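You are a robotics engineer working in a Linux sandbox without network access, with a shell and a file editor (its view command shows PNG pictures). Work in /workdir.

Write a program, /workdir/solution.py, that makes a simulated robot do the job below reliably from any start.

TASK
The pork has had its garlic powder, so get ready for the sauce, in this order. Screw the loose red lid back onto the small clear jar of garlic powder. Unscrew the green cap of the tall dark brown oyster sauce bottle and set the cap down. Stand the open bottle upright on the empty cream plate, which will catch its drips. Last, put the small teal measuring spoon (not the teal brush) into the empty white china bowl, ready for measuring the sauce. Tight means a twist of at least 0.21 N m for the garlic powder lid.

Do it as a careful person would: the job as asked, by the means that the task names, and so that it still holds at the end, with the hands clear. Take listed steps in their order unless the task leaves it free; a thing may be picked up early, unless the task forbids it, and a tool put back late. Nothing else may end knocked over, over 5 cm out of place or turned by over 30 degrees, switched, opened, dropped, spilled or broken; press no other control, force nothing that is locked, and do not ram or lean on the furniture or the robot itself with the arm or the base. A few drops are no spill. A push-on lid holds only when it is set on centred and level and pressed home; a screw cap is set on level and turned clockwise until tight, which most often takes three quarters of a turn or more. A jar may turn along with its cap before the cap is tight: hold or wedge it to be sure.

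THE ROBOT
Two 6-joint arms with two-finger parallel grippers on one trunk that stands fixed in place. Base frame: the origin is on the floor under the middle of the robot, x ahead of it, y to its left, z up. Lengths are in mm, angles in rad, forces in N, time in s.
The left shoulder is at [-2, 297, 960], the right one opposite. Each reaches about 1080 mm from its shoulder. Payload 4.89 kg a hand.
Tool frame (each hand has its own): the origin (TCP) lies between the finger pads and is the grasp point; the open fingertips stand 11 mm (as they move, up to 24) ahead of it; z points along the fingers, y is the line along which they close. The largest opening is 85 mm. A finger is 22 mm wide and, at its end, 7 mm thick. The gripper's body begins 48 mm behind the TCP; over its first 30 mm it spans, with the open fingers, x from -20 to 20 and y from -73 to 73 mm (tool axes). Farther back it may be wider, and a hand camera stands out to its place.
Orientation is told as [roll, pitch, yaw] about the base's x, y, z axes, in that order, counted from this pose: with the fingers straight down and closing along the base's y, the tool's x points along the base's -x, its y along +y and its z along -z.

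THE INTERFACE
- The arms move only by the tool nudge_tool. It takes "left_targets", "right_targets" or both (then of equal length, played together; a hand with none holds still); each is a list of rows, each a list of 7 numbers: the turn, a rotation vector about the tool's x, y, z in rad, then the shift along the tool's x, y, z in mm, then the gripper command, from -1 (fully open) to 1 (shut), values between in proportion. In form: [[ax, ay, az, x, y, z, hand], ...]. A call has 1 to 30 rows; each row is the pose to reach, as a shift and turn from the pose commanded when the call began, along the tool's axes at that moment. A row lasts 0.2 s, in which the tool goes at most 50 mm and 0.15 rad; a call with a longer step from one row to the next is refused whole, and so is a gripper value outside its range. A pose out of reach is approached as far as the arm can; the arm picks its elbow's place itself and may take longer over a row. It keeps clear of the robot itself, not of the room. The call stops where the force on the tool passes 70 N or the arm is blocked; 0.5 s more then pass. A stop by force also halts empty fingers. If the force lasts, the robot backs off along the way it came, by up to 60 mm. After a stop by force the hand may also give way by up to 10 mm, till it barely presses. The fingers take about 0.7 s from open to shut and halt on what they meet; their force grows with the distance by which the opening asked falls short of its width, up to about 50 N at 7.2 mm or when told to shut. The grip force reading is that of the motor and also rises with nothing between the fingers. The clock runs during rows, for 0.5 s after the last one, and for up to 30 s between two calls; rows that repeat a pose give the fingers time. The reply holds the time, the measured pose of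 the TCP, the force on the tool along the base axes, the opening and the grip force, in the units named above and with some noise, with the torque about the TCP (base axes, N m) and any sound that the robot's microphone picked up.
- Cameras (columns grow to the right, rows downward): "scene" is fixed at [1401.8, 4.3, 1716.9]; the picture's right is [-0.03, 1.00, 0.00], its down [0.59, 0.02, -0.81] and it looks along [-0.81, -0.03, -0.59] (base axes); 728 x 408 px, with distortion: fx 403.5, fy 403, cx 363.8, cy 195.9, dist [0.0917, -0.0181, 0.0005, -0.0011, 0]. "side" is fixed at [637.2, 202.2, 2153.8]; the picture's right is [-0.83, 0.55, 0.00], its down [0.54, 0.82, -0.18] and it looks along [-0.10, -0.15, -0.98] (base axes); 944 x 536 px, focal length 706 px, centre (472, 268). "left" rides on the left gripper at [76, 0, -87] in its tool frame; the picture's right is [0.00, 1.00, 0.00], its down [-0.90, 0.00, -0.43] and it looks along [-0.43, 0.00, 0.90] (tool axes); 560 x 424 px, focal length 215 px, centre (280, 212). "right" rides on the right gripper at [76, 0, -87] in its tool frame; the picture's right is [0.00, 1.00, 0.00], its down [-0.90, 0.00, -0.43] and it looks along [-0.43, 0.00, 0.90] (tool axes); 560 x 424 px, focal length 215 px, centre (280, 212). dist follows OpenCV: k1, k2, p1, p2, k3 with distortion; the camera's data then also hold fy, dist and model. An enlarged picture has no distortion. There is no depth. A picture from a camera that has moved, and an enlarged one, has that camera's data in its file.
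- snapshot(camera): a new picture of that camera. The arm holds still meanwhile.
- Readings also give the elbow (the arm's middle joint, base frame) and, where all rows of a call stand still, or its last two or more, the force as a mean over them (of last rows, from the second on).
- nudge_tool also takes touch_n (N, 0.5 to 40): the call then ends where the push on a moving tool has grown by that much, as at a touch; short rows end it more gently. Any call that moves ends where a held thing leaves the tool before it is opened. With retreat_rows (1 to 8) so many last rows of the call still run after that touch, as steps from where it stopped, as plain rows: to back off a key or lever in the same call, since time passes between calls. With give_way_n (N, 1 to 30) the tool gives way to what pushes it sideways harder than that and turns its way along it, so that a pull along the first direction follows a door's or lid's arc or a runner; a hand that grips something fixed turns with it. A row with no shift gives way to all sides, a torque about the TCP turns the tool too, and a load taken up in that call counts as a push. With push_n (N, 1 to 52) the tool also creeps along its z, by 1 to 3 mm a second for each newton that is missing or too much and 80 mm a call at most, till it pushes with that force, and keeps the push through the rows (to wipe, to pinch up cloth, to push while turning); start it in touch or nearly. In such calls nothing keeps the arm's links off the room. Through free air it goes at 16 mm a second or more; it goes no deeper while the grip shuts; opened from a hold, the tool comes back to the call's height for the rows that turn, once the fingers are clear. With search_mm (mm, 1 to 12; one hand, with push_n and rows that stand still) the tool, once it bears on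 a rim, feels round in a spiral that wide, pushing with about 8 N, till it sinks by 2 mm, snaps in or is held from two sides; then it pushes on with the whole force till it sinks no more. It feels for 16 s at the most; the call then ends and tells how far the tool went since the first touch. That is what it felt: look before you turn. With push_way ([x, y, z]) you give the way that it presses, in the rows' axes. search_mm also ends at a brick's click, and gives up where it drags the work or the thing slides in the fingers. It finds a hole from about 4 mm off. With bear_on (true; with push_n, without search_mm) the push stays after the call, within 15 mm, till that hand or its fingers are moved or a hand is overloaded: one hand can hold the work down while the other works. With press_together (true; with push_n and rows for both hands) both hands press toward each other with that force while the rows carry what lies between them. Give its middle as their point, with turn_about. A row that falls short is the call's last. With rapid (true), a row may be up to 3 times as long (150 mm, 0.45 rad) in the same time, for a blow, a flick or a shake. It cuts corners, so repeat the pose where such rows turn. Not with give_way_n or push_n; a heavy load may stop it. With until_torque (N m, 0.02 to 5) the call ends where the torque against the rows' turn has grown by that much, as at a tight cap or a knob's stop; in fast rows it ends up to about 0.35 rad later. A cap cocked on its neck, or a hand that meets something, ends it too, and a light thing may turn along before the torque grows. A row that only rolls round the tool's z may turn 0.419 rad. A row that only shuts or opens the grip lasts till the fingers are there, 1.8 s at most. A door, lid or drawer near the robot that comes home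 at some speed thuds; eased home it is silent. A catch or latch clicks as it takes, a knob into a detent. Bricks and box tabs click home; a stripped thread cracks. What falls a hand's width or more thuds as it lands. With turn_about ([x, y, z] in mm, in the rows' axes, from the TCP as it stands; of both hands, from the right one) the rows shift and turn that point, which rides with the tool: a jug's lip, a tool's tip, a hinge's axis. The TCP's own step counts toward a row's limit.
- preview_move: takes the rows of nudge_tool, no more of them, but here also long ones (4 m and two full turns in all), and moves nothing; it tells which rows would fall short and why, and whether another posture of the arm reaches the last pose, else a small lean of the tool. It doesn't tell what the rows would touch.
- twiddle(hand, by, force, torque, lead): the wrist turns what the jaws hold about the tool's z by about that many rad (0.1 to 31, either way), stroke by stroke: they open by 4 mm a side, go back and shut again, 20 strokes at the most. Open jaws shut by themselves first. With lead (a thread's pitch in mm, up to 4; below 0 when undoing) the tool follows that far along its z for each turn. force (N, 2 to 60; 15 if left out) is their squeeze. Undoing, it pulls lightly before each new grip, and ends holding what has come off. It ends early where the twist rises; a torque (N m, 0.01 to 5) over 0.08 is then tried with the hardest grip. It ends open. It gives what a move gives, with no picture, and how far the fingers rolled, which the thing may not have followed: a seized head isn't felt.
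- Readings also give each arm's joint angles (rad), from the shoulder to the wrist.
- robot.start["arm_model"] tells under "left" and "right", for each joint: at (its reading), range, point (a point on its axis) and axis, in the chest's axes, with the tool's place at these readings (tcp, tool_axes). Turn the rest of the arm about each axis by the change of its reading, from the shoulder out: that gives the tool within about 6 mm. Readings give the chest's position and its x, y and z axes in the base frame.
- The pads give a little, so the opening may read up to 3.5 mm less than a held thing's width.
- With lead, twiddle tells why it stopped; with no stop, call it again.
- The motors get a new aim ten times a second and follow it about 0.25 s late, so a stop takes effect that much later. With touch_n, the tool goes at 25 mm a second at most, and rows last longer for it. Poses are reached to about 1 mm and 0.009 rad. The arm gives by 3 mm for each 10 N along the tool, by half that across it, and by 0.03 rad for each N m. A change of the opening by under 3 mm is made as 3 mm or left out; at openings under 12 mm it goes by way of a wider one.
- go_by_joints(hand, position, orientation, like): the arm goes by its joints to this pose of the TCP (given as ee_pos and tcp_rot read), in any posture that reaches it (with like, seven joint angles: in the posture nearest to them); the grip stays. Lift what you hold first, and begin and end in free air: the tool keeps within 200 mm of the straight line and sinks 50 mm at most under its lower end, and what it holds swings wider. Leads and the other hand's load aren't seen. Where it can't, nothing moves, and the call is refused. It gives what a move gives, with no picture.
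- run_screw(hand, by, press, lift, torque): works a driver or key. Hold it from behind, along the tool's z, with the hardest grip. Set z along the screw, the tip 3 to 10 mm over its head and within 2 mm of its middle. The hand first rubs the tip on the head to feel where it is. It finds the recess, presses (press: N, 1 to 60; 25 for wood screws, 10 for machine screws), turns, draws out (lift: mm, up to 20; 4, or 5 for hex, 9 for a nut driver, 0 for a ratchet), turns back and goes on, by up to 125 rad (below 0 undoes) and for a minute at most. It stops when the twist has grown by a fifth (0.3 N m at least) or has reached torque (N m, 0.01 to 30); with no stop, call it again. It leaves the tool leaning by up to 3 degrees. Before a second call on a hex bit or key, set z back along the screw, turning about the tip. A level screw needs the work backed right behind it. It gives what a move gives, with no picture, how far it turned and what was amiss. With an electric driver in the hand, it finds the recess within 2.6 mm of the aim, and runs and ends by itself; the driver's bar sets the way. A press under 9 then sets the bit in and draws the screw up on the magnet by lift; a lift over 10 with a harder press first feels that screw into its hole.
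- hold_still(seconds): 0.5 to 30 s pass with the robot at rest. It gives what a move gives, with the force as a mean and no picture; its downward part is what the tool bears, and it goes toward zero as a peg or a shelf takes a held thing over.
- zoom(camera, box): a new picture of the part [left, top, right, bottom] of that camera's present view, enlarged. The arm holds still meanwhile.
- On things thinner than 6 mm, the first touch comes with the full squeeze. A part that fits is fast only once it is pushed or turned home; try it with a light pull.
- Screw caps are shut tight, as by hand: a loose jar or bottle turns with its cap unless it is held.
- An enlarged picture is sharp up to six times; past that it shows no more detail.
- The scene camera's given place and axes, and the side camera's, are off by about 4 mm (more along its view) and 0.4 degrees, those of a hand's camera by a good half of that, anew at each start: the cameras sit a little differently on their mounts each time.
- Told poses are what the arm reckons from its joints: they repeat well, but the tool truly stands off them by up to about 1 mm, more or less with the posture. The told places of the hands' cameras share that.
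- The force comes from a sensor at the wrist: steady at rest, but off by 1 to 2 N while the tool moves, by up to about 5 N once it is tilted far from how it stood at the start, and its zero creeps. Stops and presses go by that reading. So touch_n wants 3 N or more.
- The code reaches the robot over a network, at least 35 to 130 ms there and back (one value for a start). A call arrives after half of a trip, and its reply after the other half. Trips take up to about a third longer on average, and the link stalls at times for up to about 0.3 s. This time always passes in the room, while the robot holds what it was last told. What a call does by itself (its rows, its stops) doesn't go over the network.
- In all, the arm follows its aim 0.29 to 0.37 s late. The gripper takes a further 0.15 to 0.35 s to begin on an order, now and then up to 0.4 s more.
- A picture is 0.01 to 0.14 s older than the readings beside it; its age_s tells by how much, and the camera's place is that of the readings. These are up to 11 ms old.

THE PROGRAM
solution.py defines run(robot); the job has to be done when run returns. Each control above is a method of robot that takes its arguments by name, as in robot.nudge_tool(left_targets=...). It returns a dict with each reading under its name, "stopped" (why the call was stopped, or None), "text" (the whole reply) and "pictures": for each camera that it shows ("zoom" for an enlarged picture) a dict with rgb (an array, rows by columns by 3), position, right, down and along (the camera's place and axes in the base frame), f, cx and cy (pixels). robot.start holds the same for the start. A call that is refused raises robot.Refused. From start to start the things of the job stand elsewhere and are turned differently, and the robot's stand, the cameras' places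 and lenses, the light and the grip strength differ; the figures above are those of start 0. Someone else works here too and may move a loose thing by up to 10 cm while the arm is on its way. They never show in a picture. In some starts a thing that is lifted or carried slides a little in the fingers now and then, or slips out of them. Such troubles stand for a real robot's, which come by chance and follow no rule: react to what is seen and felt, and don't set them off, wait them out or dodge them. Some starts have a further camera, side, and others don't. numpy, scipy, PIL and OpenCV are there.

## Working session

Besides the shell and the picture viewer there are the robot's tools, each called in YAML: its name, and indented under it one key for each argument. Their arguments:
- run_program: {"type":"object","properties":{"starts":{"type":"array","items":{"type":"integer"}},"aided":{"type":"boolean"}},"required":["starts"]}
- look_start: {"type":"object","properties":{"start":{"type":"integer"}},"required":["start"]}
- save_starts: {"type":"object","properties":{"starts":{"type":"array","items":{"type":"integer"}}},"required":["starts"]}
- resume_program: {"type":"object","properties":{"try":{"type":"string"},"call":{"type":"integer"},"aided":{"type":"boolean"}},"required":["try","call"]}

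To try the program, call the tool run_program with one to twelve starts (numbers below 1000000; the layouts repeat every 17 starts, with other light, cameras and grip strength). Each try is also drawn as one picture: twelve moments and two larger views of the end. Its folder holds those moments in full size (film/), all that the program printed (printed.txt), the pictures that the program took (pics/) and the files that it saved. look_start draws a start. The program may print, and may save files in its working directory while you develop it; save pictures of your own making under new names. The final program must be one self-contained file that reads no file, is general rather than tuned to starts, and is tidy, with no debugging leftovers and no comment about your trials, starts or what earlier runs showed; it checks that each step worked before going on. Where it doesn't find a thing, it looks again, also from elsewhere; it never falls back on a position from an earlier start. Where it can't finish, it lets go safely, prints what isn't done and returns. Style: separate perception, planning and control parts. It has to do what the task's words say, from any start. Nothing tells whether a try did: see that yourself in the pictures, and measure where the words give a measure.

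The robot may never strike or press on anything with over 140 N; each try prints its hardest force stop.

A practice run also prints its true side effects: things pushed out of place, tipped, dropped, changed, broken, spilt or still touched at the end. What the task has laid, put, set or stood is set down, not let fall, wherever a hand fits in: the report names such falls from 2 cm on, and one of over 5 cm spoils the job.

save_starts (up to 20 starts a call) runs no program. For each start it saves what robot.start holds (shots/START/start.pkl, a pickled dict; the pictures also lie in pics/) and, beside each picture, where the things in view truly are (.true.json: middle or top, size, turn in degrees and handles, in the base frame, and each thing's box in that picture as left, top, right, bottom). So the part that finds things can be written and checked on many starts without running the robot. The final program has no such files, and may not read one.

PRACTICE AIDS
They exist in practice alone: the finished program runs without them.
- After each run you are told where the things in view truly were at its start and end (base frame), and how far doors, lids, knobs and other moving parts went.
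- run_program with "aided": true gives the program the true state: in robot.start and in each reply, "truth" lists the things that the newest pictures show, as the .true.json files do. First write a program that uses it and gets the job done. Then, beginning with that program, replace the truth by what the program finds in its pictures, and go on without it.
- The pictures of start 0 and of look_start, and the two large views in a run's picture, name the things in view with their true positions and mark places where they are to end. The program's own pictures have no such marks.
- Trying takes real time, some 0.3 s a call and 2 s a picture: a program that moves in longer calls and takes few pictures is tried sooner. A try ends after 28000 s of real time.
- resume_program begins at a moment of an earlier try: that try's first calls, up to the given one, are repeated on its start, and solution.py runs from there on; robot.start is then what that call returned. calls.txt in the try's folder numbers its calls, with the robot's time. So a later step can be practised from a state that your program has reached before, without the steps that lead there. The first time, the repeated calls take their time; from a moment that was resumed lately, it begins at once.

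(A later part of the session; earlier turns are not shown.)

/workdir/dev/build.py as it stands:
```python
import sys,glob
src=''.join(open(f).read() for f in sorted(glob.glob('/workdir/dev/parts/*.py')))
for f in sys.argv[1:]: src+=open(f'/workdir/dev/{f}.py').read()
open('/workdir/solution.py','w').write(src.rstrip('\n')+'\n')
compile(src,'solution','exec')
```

run_program:
  starts: [237,229,300,301,302,303,304,305,306,307,308,309]

```text
start 237: the program ran to its end; ended at 248 s after 145 calls; force stops 0; side effects: none; picture: runs/036_start237/film.png
truly, at the start (base frame, mm): garlic powder jar middle [445.0, 9.0, 970.0], turned 136.0 degrees; oyster sauce bottle middle [570.0, 90.0, 1061.0], turned 90.0 degrees; flowered plate middle [750.0, 230.0, 926.0], turned 90.0 degrees; teal measuring spoon middle [805.0, -301.0, 917.0], turned 82.0 degrees; white bowl middle [825.0, 10.0, 957.0], turned 90.0 degrees; oyster sauce cap middle [570.0, 90.0, 1204.0], turned 90.0 degrees
truly, at the end (base frame, mm): garlic powder jar middle [447.0, 11.0, 970.0], turned 136.0 degrees; oyster sauce bottle middle [747.0, 232.0, 1066.0], turned 90.0 degrees; flowered plate middle [750.0, 230.0, 926.0], turned 90.0 degrees; teal measuring spoon middle [813.0, 8.0, 951.0], turned -164.0 degrees; white bowl middle [825.0, 10.0, 957.0], turned 90.0 degrees; garlic powder lid middle [447.0, 11.0, 1021.0], turned -89.0 degrees; frosted glass bowl middle [624.0, -330.0, 992.0], turned 90.0 degrees; oyster sauce cap middle [661.0, -7.0, 921.0], turned -22.0 degrees; cutting board middle [566.0, -322.0, 922.0], turned 99.0 degrees
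calls 145 t 248.0

start 229: the program ran to its end; ended at 256 s after 143 calls; force stops 0; side effects: none; picture: runs/036_start229/film.png
truly, at the start (base frame, mm): garlic powder jar middle [540.0, -65.0, 970.0], turned 131.0 degrees; oyster sauce bottle middle [496.0, 53.0, 1061.0], turned 82.0 degrees; flowered plate middle [750.0, 180.0, 926.0], turned 90.0 degrees; teal measuring spoon middle [809.0, -388.0, 917.0], turned -105.0 degrees; white bowl middle [825.0, -40.0, 957.0], turned 90.0 degrees; oyster sauce cap middle [496.0, 53.0, 1204.0], turned 82.0 degrees
truly, at the end (base frame, mm): garlic powder jar middle [542.0, -64.0, 970.0], turned 132.0 degrees; oyster sauce bottle middle [757.0, 178.0, 1066.0], turned 82.0 degrees; flowered plate middle [750.0, 180.0, 926.0], turned 90.0 degrees; teal measuring spoon middle [808.0, -39.0, 951.0], turned -9.0 degrees; white bowl middle [825.0, -40.0, 957.0], turned 90.0 degrees; garlic powder lid middle [542.0, -64.0, 1021.0], turned 159.0 degrees; oyster sauce cap middle [659.0, -58.0, 921.0], turned -100.0 degrees; frosted glass bowl middle [624.0, -380.0, 992.0], turned 90.0 degrees
truly, parts that move: kitchen scale tare button slides from 0 (shut) to 2 (open) mm: -0 at the start, -0 to -0 on the way, -0 at the end
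calls 143 t 256.1

start 300: the program ran to its end; ended at 235 s after 137 calls; force stops 0; side effects: none; picture: runs/036_start300/film.png
truly, at the start (base frame, mm): garlic powder jar middle [464.0, -44.0, 970.0], turned 7.0 degrees; oyster sauce bottle middle [573.0, 66.0, 1061.0], turned -131.0 degrees; flowered plate middle [750.0, 180.0, 926.0], turned 90.0 degrees; teal measuring spoon middle [855.0, -370.0, 917.0], turned 27.0 degrees; white bowl middle [825.0, -40.0, 957.0], turned 90.0 degrees; oyster sauce cap middle [573.0, 66.0, 1204.0], turned -131.0 degrees
truly, at the end (base frame, mm): garlic powder jar middle [466.0, -44.0, 970.0], turned 5.0 degrees; oyster sauce bottle middle [743.0, 181.0, 1066.0], turned -131.0 degrees; flowered plate middle [750.0, 180.0, 926.0], turned 90.0 degrees; teal measuring spoon middle [828.0, -38.0, 950.0], turned 37.0 degrees; white bowl middle [825.0, -40.0, 957.0], turned 90.0 degrees; garlic powder lid middle [466.0, -44.0, 1021.0], turned -119.0 degrees; oyster sauce cap middle [658.0, -61.0, 921.0], turned 114.0 degrees; frosted glass bowl middle [624.0, -380.0, 992.0], turned 90.0 degrees
truly, parts that move: kitchen scale tare button slides from 0 (shut) to 2 (open) mm: -0 at the start, -0 to -0 on the way, -0 at the end
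calls 137 t 235.5

start 301: the program ran to its end; ended at 251 s after 138 calls; force stops 0; side effects: none; picture: runs/036_start301/film.png
truly, at the start (base frame, mm): garlic powder jar middle [435.0, -65.0, 970.0], turned 105.0 degrees; oyster sauce bottle middle [468.0, 50.0, 1061.0], turned 34.0 degrees; flowered plate middle [700.0, 230.0, 926.0], turned 90.0 degrees; teal measuring spoon middle [763.0, -263.0, 917.0], turned -75.0 degrees; white bowl middle [775.0, 10.0, 957.0], turned 90.0 degrees; oyster sauce cap middle [468.0, 50.0, 1204.0], turned 34.0 degrees; frosted glass bowl middle [574.0, -330.0, 992.0], turned 90.0 degrees
truly, at the end (base frame, mm): garlic powder jar middle [436.0, -65.0, 970.0], turned 105.0 degrees; oyster sauce bottle middle [697.0, 232.0, 1066.0], turned 33.0 degrees; flowered plate middle [700.0, 230.0, 926.0], turned 90.0 degrees; teal measuring spoon middle [764.0, 22.0, 952.0], turned -51.0 degrees; white bowl middle [775.0, 10.0, 957.0], turned 90.0 degrees; garlic powder lid middle [436.0, -65.0, 1021.0], turned -50.0 degrees; frosted glass bowl middle [574.0, -330.0, 992.0], turned 90.0 degrees; oyster sauce cap middle [611.0, -6.0, 921.0], turned -79.0 degrees; cutting board middle [516.0, -322.0, 922.0], turned 98.0 degrees
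truly, parts that move: kitchen scale tare button slides from 0 (shut) to 2 (open) mm: -0 at the start, -0 to -0 on the way, -0 at the end
calls 138 t 251.2

start 302: the program ran to its end; ended at 255 s after 141 calls; force stops 0; side effects: none; picture: runs/036_start302/film.png
truly, at the start (base frame, mm): garlic powder jar middle [557.0, -65.0, 970.0], turned 96.0 degrees; oyster sauce bottle middle [585.0, 51.0, 1061.0], turned -74.0 degrees; flowered plate middle [800.0, 180.0, 926.0], turned 90.0 degrees; teal measuring spoon middle [964.0, -325.0, 917.0], turned -97.0 degrees; white bowl middle [875.0, -40.0, 957.0], turned 90.0 degrees; oyster sauce cap middle [585.0, 51.0, 1204.0], turned -74.0 degrees
truly, at the end (base frame, mm): garlic powder jar middle [559.0, -64.0, 970.0], turned 98.0 degrees; oyster sauce bottle middle [795.0, 181.0, 1066.0], turned -73.0 degrees; flowered plate middle [800.0, 180.0, 926.0], turned 90.0 degrees; teal measuring spoon middle [886.0, -33.0, 954.0], turned -137.0 degrees; white bowl middle [875.0, -40.0, 957.0], turned 90.0 degrees; garlic powder lid middle [559.0, -64.0, 1021.0], turned -71.0 degrees; oyster sauce cap middle [712.0, -58.0, 921.0], turned 172.0 degrees; frosted glass bowl middle [674.0, -380.0, 992.0], turned 90.0 degrees
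truly, parts that move: kitchen scale tare button slides from 0 (shut) to 2 (open) mm: -0 at the start, -0 to -0 on the way, -0 at the end
calls 141 t 255.0

start 303: the program ran to its end; ended at 260 s after 144 calls; force stops 0; side effects: none; picture: runs/036_start303/film.png
truly, at the start (base frame, mm): garlic powder jar middle [545.0, -55.0, 970.0], turned -164.0 degrees; oyster sauce bottle middle [620.0, 40.0, 1061.0], turned 90.0 degrees; flowered plate middle [800.0, 180.0, 926.0], turned 90.0 degrees; teal measuring spoon middle [890.0, -293.0, 917.0], turned -164.0 degrees; white bowl middle [875.0, -40.0, 957.0], turned 90.0 degrees; oyster sauce cap middle [620.0, 40.0, 1204.0], turned 90.0 degrees
truly, at the end (base frame, mm): garlic powder jar middle [545.0, -54.0, 970.0], turned -166.0 degrees; oyster sauce bottle middle [792.0, 183.0, 1066.0], turned 90.0 degrees; flowered plate middle [800.0, 180.0, 926.0], turned 90.0 degrees; teal measuring spoon middle [882.0, -31.0, 955.0], turned -127.0 degrees; white bowl middle [875.0, -40.0, 957.0], turned 90.0 degrees; garlic powder lid middle [545.0, -54.0, 1021.0], turned -76.0 degrees; oyster sauce cap middle [710.0, -59.0, 921.0], turned -29.0 degrees; frosted glass bowl middle [674.0, -380.0, 992.0], turned 90.0 degrees
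truly, parts that move: kitchen scale tare button slides from 0 (shut) to 2 (open) mm: -0 at the start, -0 to -0 on the way, -0 at the end
calls 144 t 259.7

start 304: the program ran to its end; ended at 235 s after 143 calls; force stops 0; side effects: none; picture: runs/036_start304/film.png
truly, at the start (base frame, mm): garlic powder jar middle [485.0, -65.0, 970.0], turned 105.0 degrees; oyster sauce bottle middle [539.0, 67.0, 1061.0], turned -164.0 degrees; flowered plate middle [750.0, 230.0, 926.0], turned 90.0 degrees; teal measuring spoon middle [858.0, -246.0, 917.0], turned -38.0 degrees; white bowl middle [825.0, 10.0, 957.0], turned 90.0 degrees; oyster sauce cap middle [539.0, 67.0, 1204.0], turned -164.0 degrees
truly, at the end (base frame, mm): garlic powder jar middle [486.0, -64.0, 970.0], turned 104.0 degrees; oyster sauce bottle middle [746.0, 231.0, 1066.0], turned -164.0 degrees; flowered plate middle [750.0, 230.0, 926.0], turned 90.0 degrees; teal measuring spoon middle [830.0, 8.0, 952.0], turned -19.0 degrees; white bowl middle [827.0, 10.0, 957.0], turned 89.0 degrees; garlic powder lid middle [486.0, -64.0, 1021.0], turned -72.0 degrees; frosted glass bowl middle [624.0, -330.0, 992.0], turned 90.0 degrees; oyster sauce cap middle [661.0, -7.0, 921.0], turned 83.0 degrees; cutting board middle [566.0, -322.0, 922.0], turned 98.0 degrees
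truly, parts that move: kitchen scale tare button slides from 0 (shut) to 2 (open) mm: -0 at the start, -0 to -0 on the way, -0 at the end
calls 143 t 234.6

start 305: the program ran to its end; ended at 241 s after 143 calls; force stops 0; side effects: none; picture: runs/036_start305/film.png
truly, at the start (base frame, mm): garlic powder jar middle [445.0, 9.0, 970.0], turned 136.0 degrees; oyster sauce bottle middle [570.0, 90.0, 1061.0], turned 90.0 degrees; flowered plate middle [750.0, 230.0, 926.0], turned 90.0 degrees; teal measuring spoon middle [805.0, -301.0, 917.0], turned 82.0 degrees; white bowl middle [825.0, 10.0, 957.0], turned 90.0 degrees; oyster sauce cap middle [570.0, 90.0, 1204.0], turned 90.0 degrees
truly, at the end (base frame, mm): garlic powder jar middle [446.0, 10.0, 970.0], turned 135.0 degrees; oyster sauce bottle middle [755.0, 227.0, 1066.0], turned 91.0 degrees; flowered plate middle [750.0, 230.0, 926.0], turned 90.0 degrees; teal measuring spoon middle [812.0, 7.0, 951.0], turned -166.0 degrees; white bowl middle [825.0, 10.0, 957.0], turned 90.0 degrees; garlic powder lid middle [446.0, 10.0, 1021.0], turned -89.0 degrees; frosted glass bowl middle [624.0, -330.0, 992.0], turned 90.0 degrees; oyster sauce cap middle [663.0, -11.0, 921.0], turned -23.0 degrees; cutting board middle [566.0, -322.0, 922.0], turned 98.0 degrees
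truly, parts that move: kitchen scale tare button slides from 0 (shut) to 2 (open) mm: -0 at the start, -0 to -0 on the way, -0 at the end
calls 143 t 240.9

start 306: the program ran to its end; ended at 283 s after 168 calls; force stops 0; side effects: none; picture: runs/036_start306/film.png
truly, at the start (base frame, mm): garlic powder jar middle [485.0, -65.0, 970.0], turned 105.0 degrees; oyster sauce bottle middle [469.0, 41.0, 1061.0], turned -1.0 degrees; flowered plate middle [750.0, 230.0, 926.0], turned 90.0 degrees; teal measuring spoon middle [854.0, -282.0, 917.0], turned 1.0 degrees; white bowl middle [825.0, 10.0, 957.0], turned 90.0 degrees; oyster sauce cap middle [469.0, 41.0, 1204.0], turned -1.0 degrees
truly, at the end (base frame, mm): garlic powder jar middle [486.0, -64.0, 970.0], turned 106.0 degrees; oyster sauce bottle middle [756.0, 225.0, 1066.0], turned 3.0 degrees; flowered plate middle [750.0, 230.0, 926.0], turned 90.0 degrees; teal measuring spoon middle [825.0, 10.0, 947.0], turned 38.0 degrees; white bowl middle [825.0, 10.0, 957.0], turned 90.0 degrees; garlic powder lid middle [486.0, -64.0, 1021.0], turned -38.0 degrees; frosted glass bowl middle [624.0, -330.0, 992.0], turned 90.0 degrees; oyster sauce cap middle [663.0, -9.0, 921.0], turned -115.0 degrees; cutting board middle [566.0, -322.0, 922.0], turned 99.0 degrees
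truly, parts that move: kitchen scale tare button slides from 0 (shut) to 2 (open) mm: -0 at the start, -0 to -0 on the way, -0 at the end
!! [104] what the left hand held has slipped out
calls 168 t 282.7

start 307: the program ran to its end; ended at 250 s after 140 calls; force stops 0; side effects: none; picture: runs/036_start307/film.png
truly, at the start (base frame, mm): garlic powder jar middle [435.0, -115.0, 970.0], turned 105.0 degrees; oyster sauce bottle middle [432.0, 15.0, 1061.0], turned 94.0 degrees; flowered plate middle [700.0, 180.0, 926.0], turned 90.0 degrees; teal measuring spoon middle [788.0, -178.0, 917.0], turned 3.0 degrees; white bowl middle [775.0, -40.0, 957.0], turned 90.0 degrees; oyster sauce cap middle [432.0, 15.0, 1204.0], turned 94.0 degrees; frosted glass bowl middle [574.0, -380.0, 992.0], turned 90.0 degrees
truly, at the end (base frame, mm): garlic powder jar middle [436.0, -114.0, 970.0], turned 106.0 degrees; oyster sauce bottle middle [695.0, 183.0, 1066.0], turned 94.0 degrees; flowered plate middle [700.0, 180.0, 926.0], turned 90.0 degrees; teal measuring spoon middle [781.0, -46.0, 953.0], turned -4.0 degrees; white bowl middle [775.0, -40.0, 957.0], turned 90.0 degrees; garlic powder lid middle [436.0, -114.0, 1021.0], turned -63.0 degrees; oyster sauce cap middle [611.0, -58.0, 921.0], turned -22.0 degrees; frosted glass bowl middle [574.0, -380.0, 992.0], turned 90.0 degrees
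truly, parts that move: kitchen scale tare button slides from 0 (shut) to 2 (open) mm: -0 at the start, -0 to -0 on the way, -0 at the end
calls 140 t 249.5

start 308: the program ran to its end; ended at 259 s after 145 calls; force stops 0; side effects: none; picture: runs/036_start308/film.png
truly, at the start (base frame, mm): garlic powder jar middle [517.0, -116.0, 970.0], turned -84.0 degrees; oyster sauce bottle middle [544.0, -17.0, 1061.0], turned 101.0 degrees; flowered plate middle [750.0, 130.0, 926.0], turned 90.0 degrees; teal measuring spoon middle [857.0, -357.0, 917.0], turned -96.0 degrees; white bowl middle [825.0, -90.0, 957.0], turned 90.0 degrees; oyster sauce cap middle [544.0, -17.0, 1204.0], turned 101.0 degrees
truly, at the end (base frame, mm): garlic powder jar middle [518.0, -116.0, 970.0], turned -84.0 degrees; oyster sauce bottle middle [749.0, 130.0, 1066.0], turned 101.0 degrees; flowered plate middle [750.0, 130.0, 926.0], turned 90.0 degrees; teal measuring spoon middle [826.0, -89.0, 949.0], turned -102.0 degrees; white bowl middle [825.0, -90.0, 957.0], turned 90.0 degrees; garlic powder lid middle [518.0, -116.0, 1021.0], turned -91.0 degrees; oyster sauce cap middle [663.0, -107.0, 921.0], turned 11.0 degrees; frosted glass bowl middle [624.0, -430.0, 992.0], turned 90.0 degrees
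truly, parts that move: kitchen scale tare button slides from 0 (shut) to 2 (open) mm: -0 at the start, -0 to -0 on the way, -0 at the end
calls 145 t 259.0

start 309: the program ran to its end; ended at 240 s after 136 calls; force stops 0; side effects: none; picture: runs/036_start309/film.png
truly, at the start (base frame, mm): garlic powder jar middle [496.0, -72.0, 970.0], turned -167.0 degrees; oyster sauce bottle middle [541.0, 46.0, 1061.0], turned 25.0 degrees; flowered plate middle [750.0, 180.0, 926.0], turned 90.0 degrees; teal measuring spoon middle [875.0, -309.0, 917.0], turned -115.0 degrees; white bowl middle [825.0, -40.0, 957.0], turned 90.0 degrees; oyster sauce cap middle [541.0, 46.0, 1204.0], turned 25.0 degrees
truly, at the end (base frame, mm): garlic powder jar middle [497.0, -72.0, 970.0], turned -167.0 degrees; oyster sauce bottle middle [744.0, 184.0, 1066.0], turned 27.0 degrees; flowered plate middle [750.0, 180.0, 926.0], turned 90.0 degrees; teal measuring spoon middle [826.0, -38.0, 947.0], turned -116.0 degrees; white bowl middle [825.0, -40.0, 957.0], turned 90.0 degrees; garlic powder lid middle [497.0, -72.0, 1021.0], turned -61.0 degrees; oyster sauce cap middle [657.0, -59.0, 921.0], turned -89.0 degrees; frosted glass bowl middle [624.0, -380.0, 992.0], turned 90.0 degrees
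truly, parts that move: kitchen scale tare button slides from 0 (shut) to 2 (open) mm: -0 at the start, -0 to -0 on the way, -0 at the end
calls 136 t 239.7
```

```bash
cd /workdir; sed -n '/## spoon_release/,$p' runs/036_start304/log.txt | cut -c1-220 | head -20; echo; sed -n '/\[98\]/,/\[128\]/p' runs/036_start306/log.txt | cut -c1-240
```

```text
## spoon_release (([821.85,  12.25, 975.72,  -0.08,  -0.23,  -0.34]), 15.368824312297178)
  [131] t215.3 r n10 p[822.6 12.1 1062.9] r[0.002 -0.236 -0.342] F[-0.5 0.7 -0.8] T[-0.1 -0.11 -0.02] g13.6/60.7   
  [132] zoom right measure bowl
## measure ('bowl', ([827.2,  10. , 914. ,   0. ,   0. ,   0. ]), 'sup', 0.84, 'truth', None, 'mount', ([-0.01,  0.22, -0.23]))
## spoon_release (([824.62,  10.04, 975.72,  -0.08,  -0.23,  -0.34]), 15.368824312297384)
  [133] t216.5 r n1 p[824.6 9.3 1062.9] r[0.002 -0.234 -0.344] F[-0.3 0.5 -0.6] T[-0.09 -0.04 0.01] g13.6/60.5   
  [134] t223.1 r n30 p[824.5 9.9 975.6] r[0.004 -0.238 -0.342] F[-2.3 1.7 1.2] T[-0.16 -0.14 0.02] g13.6/60.7 {'touch_n': 3.0}  
  [135] t224.3 r n3 p[824.0 10.0 972.3] r[0.002 -0.234 -0.344] F[-1.0 0.9 0.5] T[-0.05 0.06 0.04] g13.6/60.7 {'touch_n': 3.0} row 3 (right hand): touch 
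  [136] t225.6 r n1 p[825.3 9.5 972.5] r[0.002 -0.234 -0.344] F[0.0 1.0 0.0] T[-0.16 -0.03 0.0] g26.5/0.1   
  [137] t227.4 r n6 p[825.3 9.6 1086.8] r[0.004 -0.234 -0.344] F[-0.6 0.5 -0.3] T[-0.11 -0.11 0.0] g26.5/0.1   
  [138] t229.0 r n1 p[825.3 9.3 1087.7] r[0.002 -0.234 -0.344] F[-0.4 0.9 -0.2] T[-0.14 -0.08 -0.02] g85.3/0.2   
  [139] t231.1 r n7 p[828.4 9.3 1149.5] r[0.003 -0.393 0.354] F[-0.9 0.8 -0.4] T[-0.14 -0.18 -0.02] g85.3/0.0   
  [140] t232.0 r n1 p[827.2 9.7 1150.8] r[0.004 -0.393 0.353] F[-0.4 0.5 -0.5] T[-0.08 -0.13 -0.01] g85.3/0.1   
  [141] zoom right measure bowl
## measure ('bowl', ([828.71,  10.42, 914.  ,   0.  ,   0.  ,   0.  ]), 'sup', 0.98, 'truth', None, 'mount', ([-0.01,  0.22, -0.23]))
  [142] snapshot right measure bowl
## teal_area 2344.0
  [143] t234.6 r n8 p[590.0 -130.0 1311.0] r[0.005 -0.003 -0.002] F[-0.2 -0.7 -0.6] T[0.09 -0.01 0.0] g85.3/0.1   

  [98] t177.3 r n1 p[663.2 -9.5 937.0] r[-0.003 0.0 0.416] F[-0.5 0.6 0.5] T[-0.08 -0.08 0.02] g58.3/0.1   
  [99] t178.6 r n3 p[663.1 -9.7 987.4] r[-0.003 0.0 0.416] F[-0.8 -0.5 0.3] T[0.08 -0.12 -0.01] g58.3/0.0   
## set_down [663.26  -9.54]
  [100] t180.1 r n1 p[663.1 -9.7 987.3] r[-0.003 0.0 0.416] F[-0.9 -0.3 0.6] T[0.04 -0.12 0.0] g85.3/0.1   
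  [101] zoom right measure cap
## measure ('cap', ([663.23,  -9.38, 914.  ,   0.  ,   0.  ,   0.  ]), 'sup', 0.86, 'truth', None, 'mount', ([ 0.35,  0.25, -0.79]))
  [102] t182.7 r n9 p[547.0 87.3 1299.8] r[-0.001 -0.251 0.611] F[-0.8 -1.0 0.0] T[0.14 -0.12 0.02] g85.3/0.1   
  [103] zoom right measure plate
## measure ('plate', ([750.88, 229.18, 914.  ,   0.  ,   0.  ,   0.  ]), 'sup', 0.98, 'truth', None, 'mount', ([ 0.35,  0.25, -0.79]))
  [104] t184.7 l n4 p[469.0 42.0 1145.2] r[0.0 -1.134 -0.394] F[-1.2 -0.1 0.6] T[-0.04 0.01 0.13] g20.2/2.0  row 4 (left hand): the held thing left the tool 
!! SETBACK what the left hand held has slipped out
  [105] t186.2 l n1 p[468.8 41.5 1144.7] r[0.0 -1.138 -0.395] F[-1.4 0.0 1.1] T[-0.04 0.05 0.11] g0.0/51.7   
  [106] t188.0 l n1 p[469.4 41.4 1144.1] r[0.0 -1.138 -0.395] F[0.2 -0.4 0.3] T[-0.03 0.05 0.09] g85.3/0.1   
  [107] t189.9 l n6 p[373.3 82.0 1192.4] r[0.0 -1.138 -0.395] F[0.6 -0.9 0.4] T[0.0 0.09 0.14] g85.3/0.0   
  [108] t191.4 r n4 p[559.7 -60.7 1289.0] r[0.006 -0.307 0.597] F[-0.5 -0.9 0.1] T[0.12 -0.07 0.03] g85.3/0.0   
  [109] t192.3 r n1 p[559.4 -60.3 1290.2] r[0.002 -0.306 0.597] F[-0.5 -0.5 0.2] T[0.07 -0.06 0.02] g85.3/0.1   
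  [110] snapshot right measure plate
  [111] snapshot scene measure plate
  [112] snapshot side measure plate
## find_band (([490.86,  29.02]), None)
  [113] t193.8 l n2 p[400.2 68.2 1145.6] r[0.012 -1.129 -0.421] F[0.1 -1.5 1.0] T[0.07 0.12 0.24] g85.3/0.0   
  [114] t194.7 l n1 p[399.5 67.8 1146.8] r[0.012 -1.131 -0.421] F[0.4 -1.3 0.7] T[0.04 0.12 0.19] g85.3/0.1   
  [115] t199.8 l n22 p[490.6 28.9 1100.2] r[0.012 -1.129 -0.421] F[-0.1 -1.0 0.8] T[0.02 0.1 0.19] g85.3/0.1 {'touch_n': 6.0}  
  [116] t201.9 l n1 p[491.1 30.5 1101.0] r[0.01 -1.131 -0.414] F[0.0 3.7 2.9] T[0.23 0.01 0.15] g68.0/63.6   
  [117] t203.6 r n5 p[578.9 108.5 1300.8] r[-0.005 -0.253 0.609] F[-0.8 -0.6 0.5] T[0.07 -0.1 0.01] g85.3/0.1   
  [118] zoom right measure plate
## measure ('plate', ([750.48, 229.48, 914.  ,   0.  ,   0.  ,   0.  ]), 'sup', 1.02, 'truth', None, 'mount', ([ 0.35,  0.25, -0.79]))
  [119] t205.2 l n4 p[490.7 28.5 1140.7] r[-0.002 -1.129 -0.405] F[0.7 -1.1 -14.2] T[0.03 0.06 0.15] g68.0/62.1   
  [120] t206.3 l n2 p[515.8 48.9 1141.2] r[0.009 -1.131 -0.415] F[0.3 -0.8 -13.5] T[0.04 0.14 0.15] g68.0/61.4   
  [121] t207.4 l n2 p[541.5 68.9 1141.2] r[0.009 -1.131 -0.415] F[0.1 -1.6 -14.1] T[0.04 0.06 0.23] g68.0/62.0   
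  [122] t208.5 l n2 p[567.5 88.8 1141.3] r[0.009 -1.131 -0.415] F[0.2 -1.5 -13.7] T[0.05 0.13 0.23] g68.0/61.2   
  [123] t209.6 l n2 p[592.5 108.7 1140.8] r[0.009 -1.131 -0.415] F[-0.4 -1.8 -13.8] T[0.05 0.08 0.28] g68.0/61.3   
  [124] t210.7 l n2 p[618.4 129.8 1141.6] r[0.009 -1.131 -0.415] F[0.2 -1.2 -13.4] T[0.05 0.15 0.21] g68.0/61.3   
  [125] t211.8 l n2 p[643.6 149.3 1141.1] r[0.007 -1.131 -0.414] F[0.0 -1.5 -14.3] T[0.02 0.05 0.23] g68.0/61.5   
  [126] t212.8 l n2 p[669.2 169.0 1141.6] r[0.007 -1.131 -0.414] F[0.1 -1.6 -13.7] T[0.04 0.11 0.23] g68.0/61.4   
  [127] t213.9 l n2 p[694.5 189.3 1141.6] r[0.007 -1.131 -0.414] F[0.5 -1.8 -14.0] T[0.04 0.12 0.23] g68.0/61.1   
  [128] t215.0 l n2 p[720.5 209.6 1141.8] r[0.009 -1.131 -0.416] F[-0.4 -1.3 -14.0] T[0.02 0.06 0.23] g68.0/60.8   
```

View /workdir/runs/036_start306/film.png

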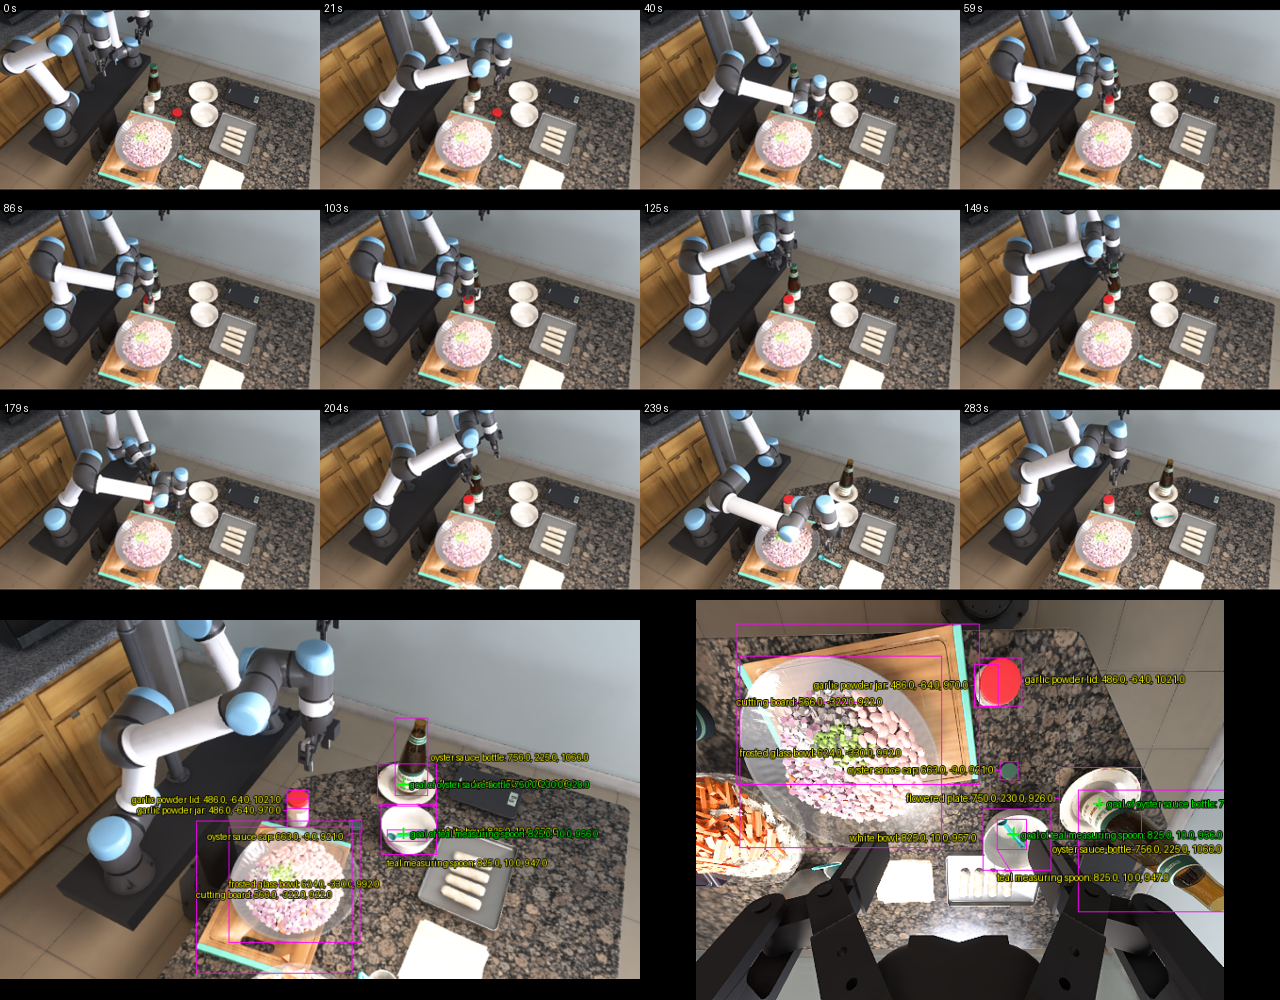

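```bash
cd /workdir; python3 dev/build.py; cp solution.py dev/sol_037.py; wc -l solution.py; awk 'length>120{print FILENAME": "FNR": "length}' solution.py; grep -nE " +$" solution.py | head; grep -nE "open\(|pickle|json|truth|print\(|log\(|TODO|start [0-9]|trial|earlier run" solution.py; echo ---comments; grep -nE "#" solution.py | grep -v "# ====" ; python3 - <<'E'
import ast,collections,re
src=open('/workdir/solution.py').read(); t=ast.parse(src)
words=collections.Counter(re.findall(r'[A-Za-z_]\w*',src))
names=set()
for n in ast.walk(t):
    if isinstance(n,(ast.FunctionDef,ast.ClassDef)): names.add(n.name)
    if isinstance(n,ast.Name) and isinstance(n.ctx,ast.Store): names.add(n.id)
    if isinstance(n,ast.Attribute) and isinstance(n.ctx,ast.Store): names.add(n.attr)
    if isinstance(n,ast.alias): names.add(n.asname or n.name)
print('once only:',[n for n in names if words[n]<2])
for f in ast.walk(t):
    if isinstance(f,ast.FunctionDef):
        st={n.id for n in ast.walk(f) if isinstance(n,ast.Name) and isinstance(n.ctx,ast.Store)}|{a.arg for a in f.args.args}
        ld={n.id for n in ast.walk(f) if isinstance(n,ast.Name) and isinstance(n.ctx,ast.Load)}
        u=st-ld-{'_','self'}
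        if u: print(f.name,u)
attrs_st={n.attr for n in ast.walk(t) if isinstance(n,ast.Attribute) and isinstance(n.ctx,ast.Store)}
attrs_ld={n.attr for n in ast.walk(t) if isinstance(n,ast.Attribute) and isinstance(n.ctx,ast.Load)}
print('attrs never read',attrs_st-attrs_ld)
print('longest functions',sorted(((f.end_lineno-f.lineno+1,f.name) for f in ast.walk(t) if isinstance(f,ast.FunctionDef)),reverse=True)[:6])
E
```

```text
1764 solution.py
1760:            print(f"Not done: {'; '.join(name for name, _ in steps[index:])} ({trouble}).")
---comments
19:# The things' shapes
32:BOTTLE_TAPER = ((40.0, 55.0, 68.3, 78.0), (268.0, 224.0, 186.0, 158.0))  # widths, and their heights
35:BOWL_INSIDE = ((42, 56, 62, 69, 76, 99), (10, 20, 30, 60, 87, 200))  # radii, and their heights
39:# What the arms keep clear of: stacks of rings (foot and top above the counter, outer and inner radius).
52:# Geometry
178:# Perception
676:# Planning
936:# Control
1084:# The steps of the job
1417:    FOOT_SWING = 6.0  # the foot of a bottle held by its tapering part swings away from the hand
1650:    FINGER_TRAVEL = 7.0  # closing at a slant, the lower finger would rise off the counter by a share of this
once only: []
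attrs never read set()
longest functions [(25, 'seat_lid'), (23, 'twist_off'), (23, 'links'), (22, 'locate'), (21, 'pick'), (19, 'spoon_grasp')]
```

run_program:
  starts: [310,311,312,313,314,315,316,317,318,319,320,321]

```text
start 310: the program ran to its end; ended at 241 s after 138 calls; force stops 0; side effects: none; picture: runs/037_start310/film.png
truly, at the start (base frame, mm): garlic powder jar middle [441.0, -76.0, 970.0], turned 75.0 degrees; oyster sauce bottle middle [467.0, 47.0, 1061.0], turned 155.0 degrees; flowered plate middle [700.0, 180.0, 926.0], turned 90.0 degrees; teal measuring spoon middle [817.0, -381.0, 917.0], turned -84.0 degrees; white bowl middle [775.0, -40.0, 957.0], turned 90.0 degrees; oyster sauce cap middle [467.0, 47.0, 1204.0], turned 155.0 degrees; frosted glass bowl middle [574.0, -380.0, 992.0], turned 90.0 degrees
truly, at the end (base frame, mm): garlic powder jar middle [442.0, -74.0, 970.0], turned 73.0 degrees; oyster sauce bottle middle [708.0, 178.0, 1066.0], turned 155.0 degrees; flowered plate middle [700.0, 180.0, 926.0], turned 90.0 degrees; teal measuring spoon middle [775.0, -39.0, 948.0], turned -110.0 degrees; white bowl middle [775.0, -40.0, 957.0], turned 90.0 degrees; garlic powder lid middle [442.0, -74.0, 1021.0], turned -50.0 degrees; oyster sauce cap middle [609.0, -58.0, 921.0], turned 38.0 degrees; frosted glass bowl middle [574.0, -380.0, 992.0], turned 90.0 degrees
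truly, parts that move: kitchen scale tare button slides from 0 (shut) to 2 (open) mm: -0 at the start, -0 to -0 on the way, -0 at the end

start 311: the program ran to its end; ended at 240 s after 136 calls; force stops 0; side effects: none; picture: runs/037_start311/film.png
truly, at the start (base frame, mm): garlic powder jar middle [487.0, -66.0, 970.0], turned 12.0 degrees; oyster sauce bottle middle [490.0, 51.0, 1061.0], turned -148.0 degrees; flowered plate middle [700.0, 180.0, 926.0], turned 90.0 degrees; teal measuring spoon middle [785.0, -318.0, 917.0], turned 142.0 degrees; white bowl middle [775.0, -40.0, 957.0], turned 90.0 degrees; oyster sauce cap middle [490.0, 51.0, 1204.0], turned -148.0 degrees
truly, at the end (base frame, mm): garlic powder jar middle [488.0, -66.0, 970.0], turned 11.0 degrees; oyster sauce bottle middle [700.0, 180.0, 1066.0], turned -148.0 degrees; flowered plate middle [700.0, 180.0, 926.0], turned 90.0 degrees; teal measuring spoon middle [779.0, -46.0, 953.0], turned 134.0 degrees; white bowl middle [775.0, -40.0, 957.0], turned 90.0 degrees; garlic powder lid middle [488.0, -66.0, 1021.0], turned -80.0 degrees; oyster sauce cap middle [613.0, -57.0, 921.0], turned 119.0 degrees; frosted glass bowl middle [574.0, -380.0, 992.0], turned 90.0 degrees
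truly, parts that move: kitchen scale tare button slides from 0 (shut) to 2 (open) mm: -0 at the start, -0 to -0 on the way, -0 at the end

start 312: the program ran to its end; ended at 256 s after 146 calls; force stops 0; side effects: none; picture: runs/037_start312/film.png
truly, at the start (base frame, mm): garlic powder jar middle [456.0, 60.0, 970.0], turned -146.0 degrees; oyster sauce bottle middle [570.0, 90.0, 1061.0], turned 90.0 degrees; flowered plate middle [750.0, 230.0, 926.0], turned 90.0 degrees; teal measuring spoon middle [809.0, -294.0, 917.0], turned -93.0 degrees; white bowl middle [825.0, 10.0, 957.0], turned 90.0 degrees; oyster sauce cap middle [570.0, 90.0, 1204.0], turned 90.0 degrees
truly, at the end (base frame, mm): garlic powder jar middle [457.0, 61.0, 970.0], turned -148.0 degrees; oyster sauce bottle middle [752.0, 229.0, 1066.0], turned 90.0 degrees; flowered plate middle [750.0, 230.0, 926.0], turned 90.0 degrees; teal measuring spoon middle [808.0, 14.0, 951.0], turned -17.0 degrees; white bowl middle [825.0, 10.0, 957.0], turned 90.0 degrees; garlic powder lid middle [457.0, 61.0, 1021.0], turned -117.0 degrees; frosted glass bowl middle [624.0, -330.0, 992.0], turned 90.0 degrees; oyster sauce cap middle [662.0, -8.0, 921.0], turned -22.0 degrees; cutting board middle [566.0, -322.0, 922.0], turned 98.0 degrees
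truly, parts that move: kitchen scale tare button slides from 0 (shut) to 2 (open) mm: -0 at the start, -0 to -0 on the way, -0 at the end

start 313: the program ran to its end; ended at 239 s after 143 calls; force stops 0; side effects: none; picture: runs/037_start313/film.png
truly, at the start (base frame, mm): garlic powder jar middle [494.0, -41.0, 970.0], turned -134.0 degrees; oyster sauce bottle middle [618.0, 68.0, 1061.0], turned 139.0 degrees; flowered plate middle [800.0, 180.0, 926.0], turned 90.0 degrees; teal measuring spoon middle [925.0, -284.0, 917.0], turned 96.0 degrees; white bowl middle [875.0, -40.0, 957.0], turned 90.0 degrees; oyster sauce cap middle [618.0, 68.0, 1204.0], turned 139.0 degrees
truly, at the end (base frame, mm): garlic powder jar middle [495.0, -41.0, 970.0], turned -133.0 degrees; oyster sauce bottle middle [803.0, 180.0, 1066.0], turned 139.0 degrees; flowered plate middle [800.0, 180.0, 926.0], turned 90.0 degrees; teal measuring spoon middle [878.0, -42.0, 951.0], turned 156.0 degrees; white bowl middle [875.0, -40.0, 957.0], turned 90.0 degrees; garlic powder lid middle [495.0, -41.0, 1021.0], turned -91.0 degrees; oyster sauce cap middle [715.0, -58.0, 921.0], turned 27.0 degrees; frosted glass bowl middle [674.0, -380.0, 992.0], turned 90.0 degrees
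truly, parts that move: kitchen scale tare button slides from 0 (shut) to 2 (open) mm: -0 at the start, -0 to -0 on the way, -0 at the end

start 314: the program ran to its end; ended at 244 s after 137 calls; force stops 0; side effects: none; picture: runs/037_start314/film.png
truly, at the start (base frame, mm): garlic powder jar middle [540.0, -65.0, 970.0], turned 131.0 degrees; oyster sauce bottle middle [496.0, 53.0, 1061.0], turned 82.0 degrees; flowered plate middle [750.0, 180.0, 926.0], turned 90.0 degrees; teal measuring spoon middle [809.0, -388.0, 917.0], turned -105.0 degrees; white bowl middle [825.0, -40.0, 957.0], turned 90.0 degrees; oyster sauce cap middle [496.0, 53.0, 1204.0], turned 82.0 degrees
truly, at the end (base frame, mm): garlic powder jar middle [540.0, -64.0, 970.0], turned 131.0 degrees; oyster sauce bottle middle [758.0, 178.0, 1066.0], turned 82.0 degrees; flowered plate middle [750.0, 180.0, 926.0], turned 90.0 degrees; teal measuring spoon middle [808.0, -40.0, 952.0], turned -10.0 degrees; white bowl middle [825.0, -40.0, 957.0], turned 90.0 degrees; garlic powder lid middle [540.0, -64.0, 1021.0], turned 108.0 degrees; oyster sauce cap middle [659.0, -62.0, 921.0], turned -13.0 degrees; frosted glass bowl middle [624.0, -380.0, 992.0], turned 90.0 degrees
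truly, parts that move: kitchen scale tare button slides from 0 (shut) to 2 (open) mm: -0 at the start, -0 to -0 on the way, -0 at the end

start 315: the program ran to its end; ended at 242 s after 142 calls; force stops 0; side effects: none; picture: runs/037_start315/film.png
truly, at the start (base frame, mm): garlic powder jar middle [505.0, -6.0, 970.0], turned -9.0 degrees; oyster sauce bottle middle [545.0, 97.0, 1061.0], turned -12.0 degrees; flowered plate middle [750.0, 230.0, 926.0], turned 90.0 degrees; teal measuring spoon middle [813.0, -224.0, 917.0], turned -84.0 degrees; white bowl middle [825.0, 10.0, 957.0], turned 90.0 degrees; oyster sauce cap middle [545.0, 97.0, 1204.0], turned -12.0 degrees
truly, at the end (base frame, mm): garlic powder jar middle [506.0, -5.0, 970.0], turned -7.0 degrees; oyster sauce bottle middle [750.0, 231.0, 1066.0], turned -12.0 degrees; flowered plate middle [750.0, 230.0, 926.0], turned 90.0 degrees; teal measuring spoon middle [813.0, 19.0, 952.0], turned -40.0 degrees; white bowl middle [825.0, 10.0, 957.0], turned 90.0 degrees; garlic powder lid middle [506.0, -5.0, 1021.0], turned -71.0 degrees; frosted glass bowl middle [624.0, -330.0, 992.0], turned 90.0 degrees; oyster sauce cap middle [660.0, -8.0, 921.0], turned -126.0 degrees; cutting board middle [566.0, -322.0, 922.0], turned 98.0 degrees
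truly, parts that move: kitchen scale tare button slides from 0 (shut) to 2 (open) mm: -0 at the start, -0 to -0 on the way, -0 at the end

start 316: the program ran to its end; ended at 243 s after 139 calls; force stops 0; side effects: none; picture: runs/037_start316/film.png
truly, at the start (base frame, mm): garlic powder jar middle [468.0, -55.0, 970.0], turned 140.0 degrees; oyster sauce bottle middle [571.0, 51.0, 1061.0], turned -90.0 degrees; flowered plate middle [750.0, 180.0, 926.0], turned 90.0 degrees; teal measuring spoon middle [837.0, -384.0, 917.0], turned -115.0 degrees; white bowl middle [825.0, -40.0, 957.0], turned 90.0 degrees; oyster sauce cap middle [571.0, 51.0, 1204.0], turned -90.0 degrees
truly, at the end (base frame, mm): garlic powder jar middle [468.0, -55.0, 970.0], turned 140.0 degrees; oyster sauce bottle middle [746.0, 182.0, 1066.0], turned -90.0 degrees; flowered plate middle [750.0, 180.0, 926.0], turned 90.0 degrees; teal measuring spoon middle [809.0, -35.0, 951.0], turned -13.0 degrees; white bowl middle [825.0, -40.0, 957.0], turned 90.0 degrees; garlic powder lid middle [468.0, -55.0, 1021.0], turned -83.0 degrees; oyster sauce cap middle [659.0, -56.0, 921.0], turned 156.0 degrees; frosted glass bowl middle [624.0, -380.0, 992.0], turned 90.0 degrees
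truly, parts that move: kitchen scale tare button slides from 0 (shut) to 2 (open) mm: -0 at the start, -0 to -0 on the way, -0 at the end

start 317: the program ran to its end; ended at 243 s after 144 calls; force stops 0; side effects: none; picture: runs/037_start317/film.png
truly, at the start (base frame, mm): garlic powder jar middle [464.0, -44.0, 970.0], turned 7.0 degrees; oyster sauce bottle middle [573.0, 66.0, 1061.0], turned -131.0 degrees; flowered plate middle [750.0, 180.0, 926.0], turned 90.0 degrees; teal measuring spoon middle [855.0, -370.0, 917.0], turned 27.0 degrees; white bowl middle [825.0, -40.0, 957.0], turned 90.0 degrees; oyster sauce cap middle [573.0, 66.0, 1204.0], turned -131.0 degrees
truly, at the end (base frame, mm): garlic powder jar middle [465.0, -43.0, 970.0], turned 8.0 degrees; oyster sauce bottle middle [744.0, 183.0, 1066.0], turned -131.0 degrees; flowered plate middle [750.0, 180.0, 926.0], turned 90.0 degrees; teal measuring spoon middle [831.0, -42.0, 953.0], turned 156.0 degrees; white bowl middle [825.0, -40.0, 957.0], turned 90.0 degrees; garlic powder lid middle [465.0, -43.0, 1021.0], turned -91.0 degrees; oyster sauce cap middle [662.0, -59.0, 921.0], turned 115.0 degrees; frosted glass bowl middle [624.0, -380.0, 992.0], turned 90.0 degrees

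start 318: the program ran to its end; ended at 232 s after 142 calls; force stops 0; side effects: none; picture: runs/037_start318/film.png
truly, at the start (base frame, mm): garlic powder jar middle [435.0, -65.0, 970.0], turned 105.0 degrees; oyster sauce bottle middle [468.0, 50.0, 1061.0], turned 34.0 degrees; flowered plate middle [700.0, 230.0, 926.0], turned 90.0 degrees; teal measuring spoon middle [763.0, -263.0, 917.0], turned -75.0 degrees; white bowl middle [775.0, 10.0, 957.0], turned 90.0 degrees; oyster sauce cap middle [468.0, 50.0, 1204.0], turned 34.0 degrees; frosted glass bowl middle [574.0, -330.0, 992.0], turned 90.0 degrees
truly, at the end (base frame, mm): garlic powder jar middle [435.0, -64.0, 970.0], turned 107.0 degrees; oyster sauce bottle middle [699.0, 231.0, 1066.0], turned 34.0 degrees; flowered plate middle [700.0, 230.0, 926.0], turned 90.0 degrees; teal measuring spoon middle [765.0, 23.0, 952.0], turned -61.0 degrees; white bowl middle [775.0, 10.0, 957.0], turned 90.0 degrees; garlic powder lid middle [435.0, -64.0, 1021.0], turned -47.0 degrees; frosted glass bowl middle [574.0, -330.0, 992.0], turned 90.0 degrees; oyster sauce cap middle [601.0, -14.0, 921.0], turned -76.0 degrees; cutting board middle [516.0, -322.0, 922.0], turned 99.0 degrees

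start 319: the program ran to its end; ended at 245 s after 136 calls; force stops 0; side effects: none; picture: runs/037_start319/film.png
truly, at the start (base frame, mm): garlic powder jar middle [557.0, -65.0, 970.0], turned 96.0 degrees; oyster sauce bottle middle [585.0, 51.0, 1061.0], turned -73.0 degrees; flowered plate middle [800.0, 180.0, 926.0], turned 90.0 degrees; teal measuring spoon middle [964.0, -324.0, 917.0], turned -97.0 degrees; white bowl middle [875.0, -40.0, 957.0], turned 90.0 degrees; oyster sauce cap middle [585.0, 51.0, 1204.0], turned -73.0 degrees
truly, at the end (base frame, mm): garlic powder jar middle [558.0, -64.0, 970.0], turned 96.0 degrees; oyster sauce bottle middle [795.0, 182.0, 1066.0], turned -74.0 degrees; flowered plate middle [800.0, 180.0, 926.0], turned 90.0 degrees; teal measuring spoon middle [880.0, -29.0, 952.0], turned -116.0 degrees; white bowl middle [875.0, -40.0, 957.0], turned 90.0 degrees; garlic powder lid middle [558.0, -64.0, 1021.0], turned -61.0 degrees; oyster sauce cap middle [714.0, -58.0, 921.0], turned 172.0 degrees; frosted glass bowl middle [674.0, -380.0, 992.0], turned 90.0 degrees
truly, parts that move: kitchen scale tare button slides from 0 (shut) to 2 (open) mm: -0 at the start, -0 to -0 on the way, -0 at the end

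start 320: the program ran to its end; ended at 246 s after 145 calls; force stops 0; side effects: none; picture: runs/037_start320/film.png
truly, at the start (base frame, mm): garlic powder jar middle [545.0, -55.0, 970.0], turned -164.0 degrees; oyster sauce bottle middle [620.0, 40.0, 1061.0], turned 90.0 degrees; flowered plate middle [800.0, 180.0, 926.0], turned 90.0 degrees; teal measuring spoon middle [890.0, -293.0, 917.0], turned -164.0 degrees; white bowl middle [875.0, -40.0, 957.0], turned 90.0 degrees; oyster sauce cap middle [620.0, 40.0, 1204.0], turned 90.0 degrees
truly, at the end (base frame, mm): garlic powder jar middle [544.0, -55.0, 970.0], turned -162.0 degrees; oyster sauce bottle middle [794.0, 181.0, 1066.0], turned 90.0 degrees; flowered plate middle [800.0, 180.0, 926.0], turned 90.0 degrees; teal measuring spoon middle [884.0, -29.0, 954.0], turned -128.0 degrees; white bowl middle [875.0, -40.0, 957.0], turned 90.0 degrees; garlic powder lid middle [544.0, -55.0, 1021.0], turned -70.0 degrees; oyster sauce cap middle [711.0, -59.0, 921.0], turned -21.0 degrees; frosted glass bowl middle [674.0, -380.0, 992.0], turned 90.0 degrees
truly, parts that move: kitchen scale tare button slides from 0 (shut) to 2 (open) mm: -0 at the start, -0 to -0 on the way, -0 at the end

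start 321: the program ran to its end; ended at 240 s after 140 calls; force stops 0; side effects: none; picture: runs/037_start321/film.png
truly, at the start (base frame, mm): garlic powder jar middle [485.0, -65.0, 970.0], turned 105.0 degrees; oyster sauce bottle middle [539.0, 67.0, 1061.0], turned -163.0 degrees; flowered plate middle [750.0, 230.0, 926.0], turned 90.0 degrees; teal measuring spoon middle [858.0, -246.0, 917.0], turned -38.0 degrees; white bowl middle [825.0, 10.0, 957.0], turned 90.0 degrees; oyster sauce cap middle [539.0, 67.0, 1204.0], turned -163.0 degrees
truly, at the end (base frame, mm): garlic powder jar middle [487.0, -65.0, 970.0], turned 104.0 degrees; oyster sauce bottle middle [745.0, 234.0, 1066.0], turned -164.0 degrees; flowered plate middle [750.0, 230.0, 926.0], turned 90.0 degrees; teal measuring spoon middle [828.0, 10.0, 950.0], turned -37.0 degrees; white bowl middle [825.0, 11.0, 957.0], turned 90.0 degrees; garlic powder lid middle [487.0, -65.0, 1021.0], turned -73.0 degrees; frosted glass bowl middle [624.0, -330.0, 992.0], turned 90.0 degrees; oyster sauce cap middle [663.0, -5.0, 921.0], turned 84.0 degrees; cutting board middle [566.0, -322.0, 922.0], turned 99.0 degrees
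truly, parts that move: kitchen scale tare button slides from 0 (shut) to 2 (open) mm: -0 at the start, -0 to -0 on the way, -0 at the end
```

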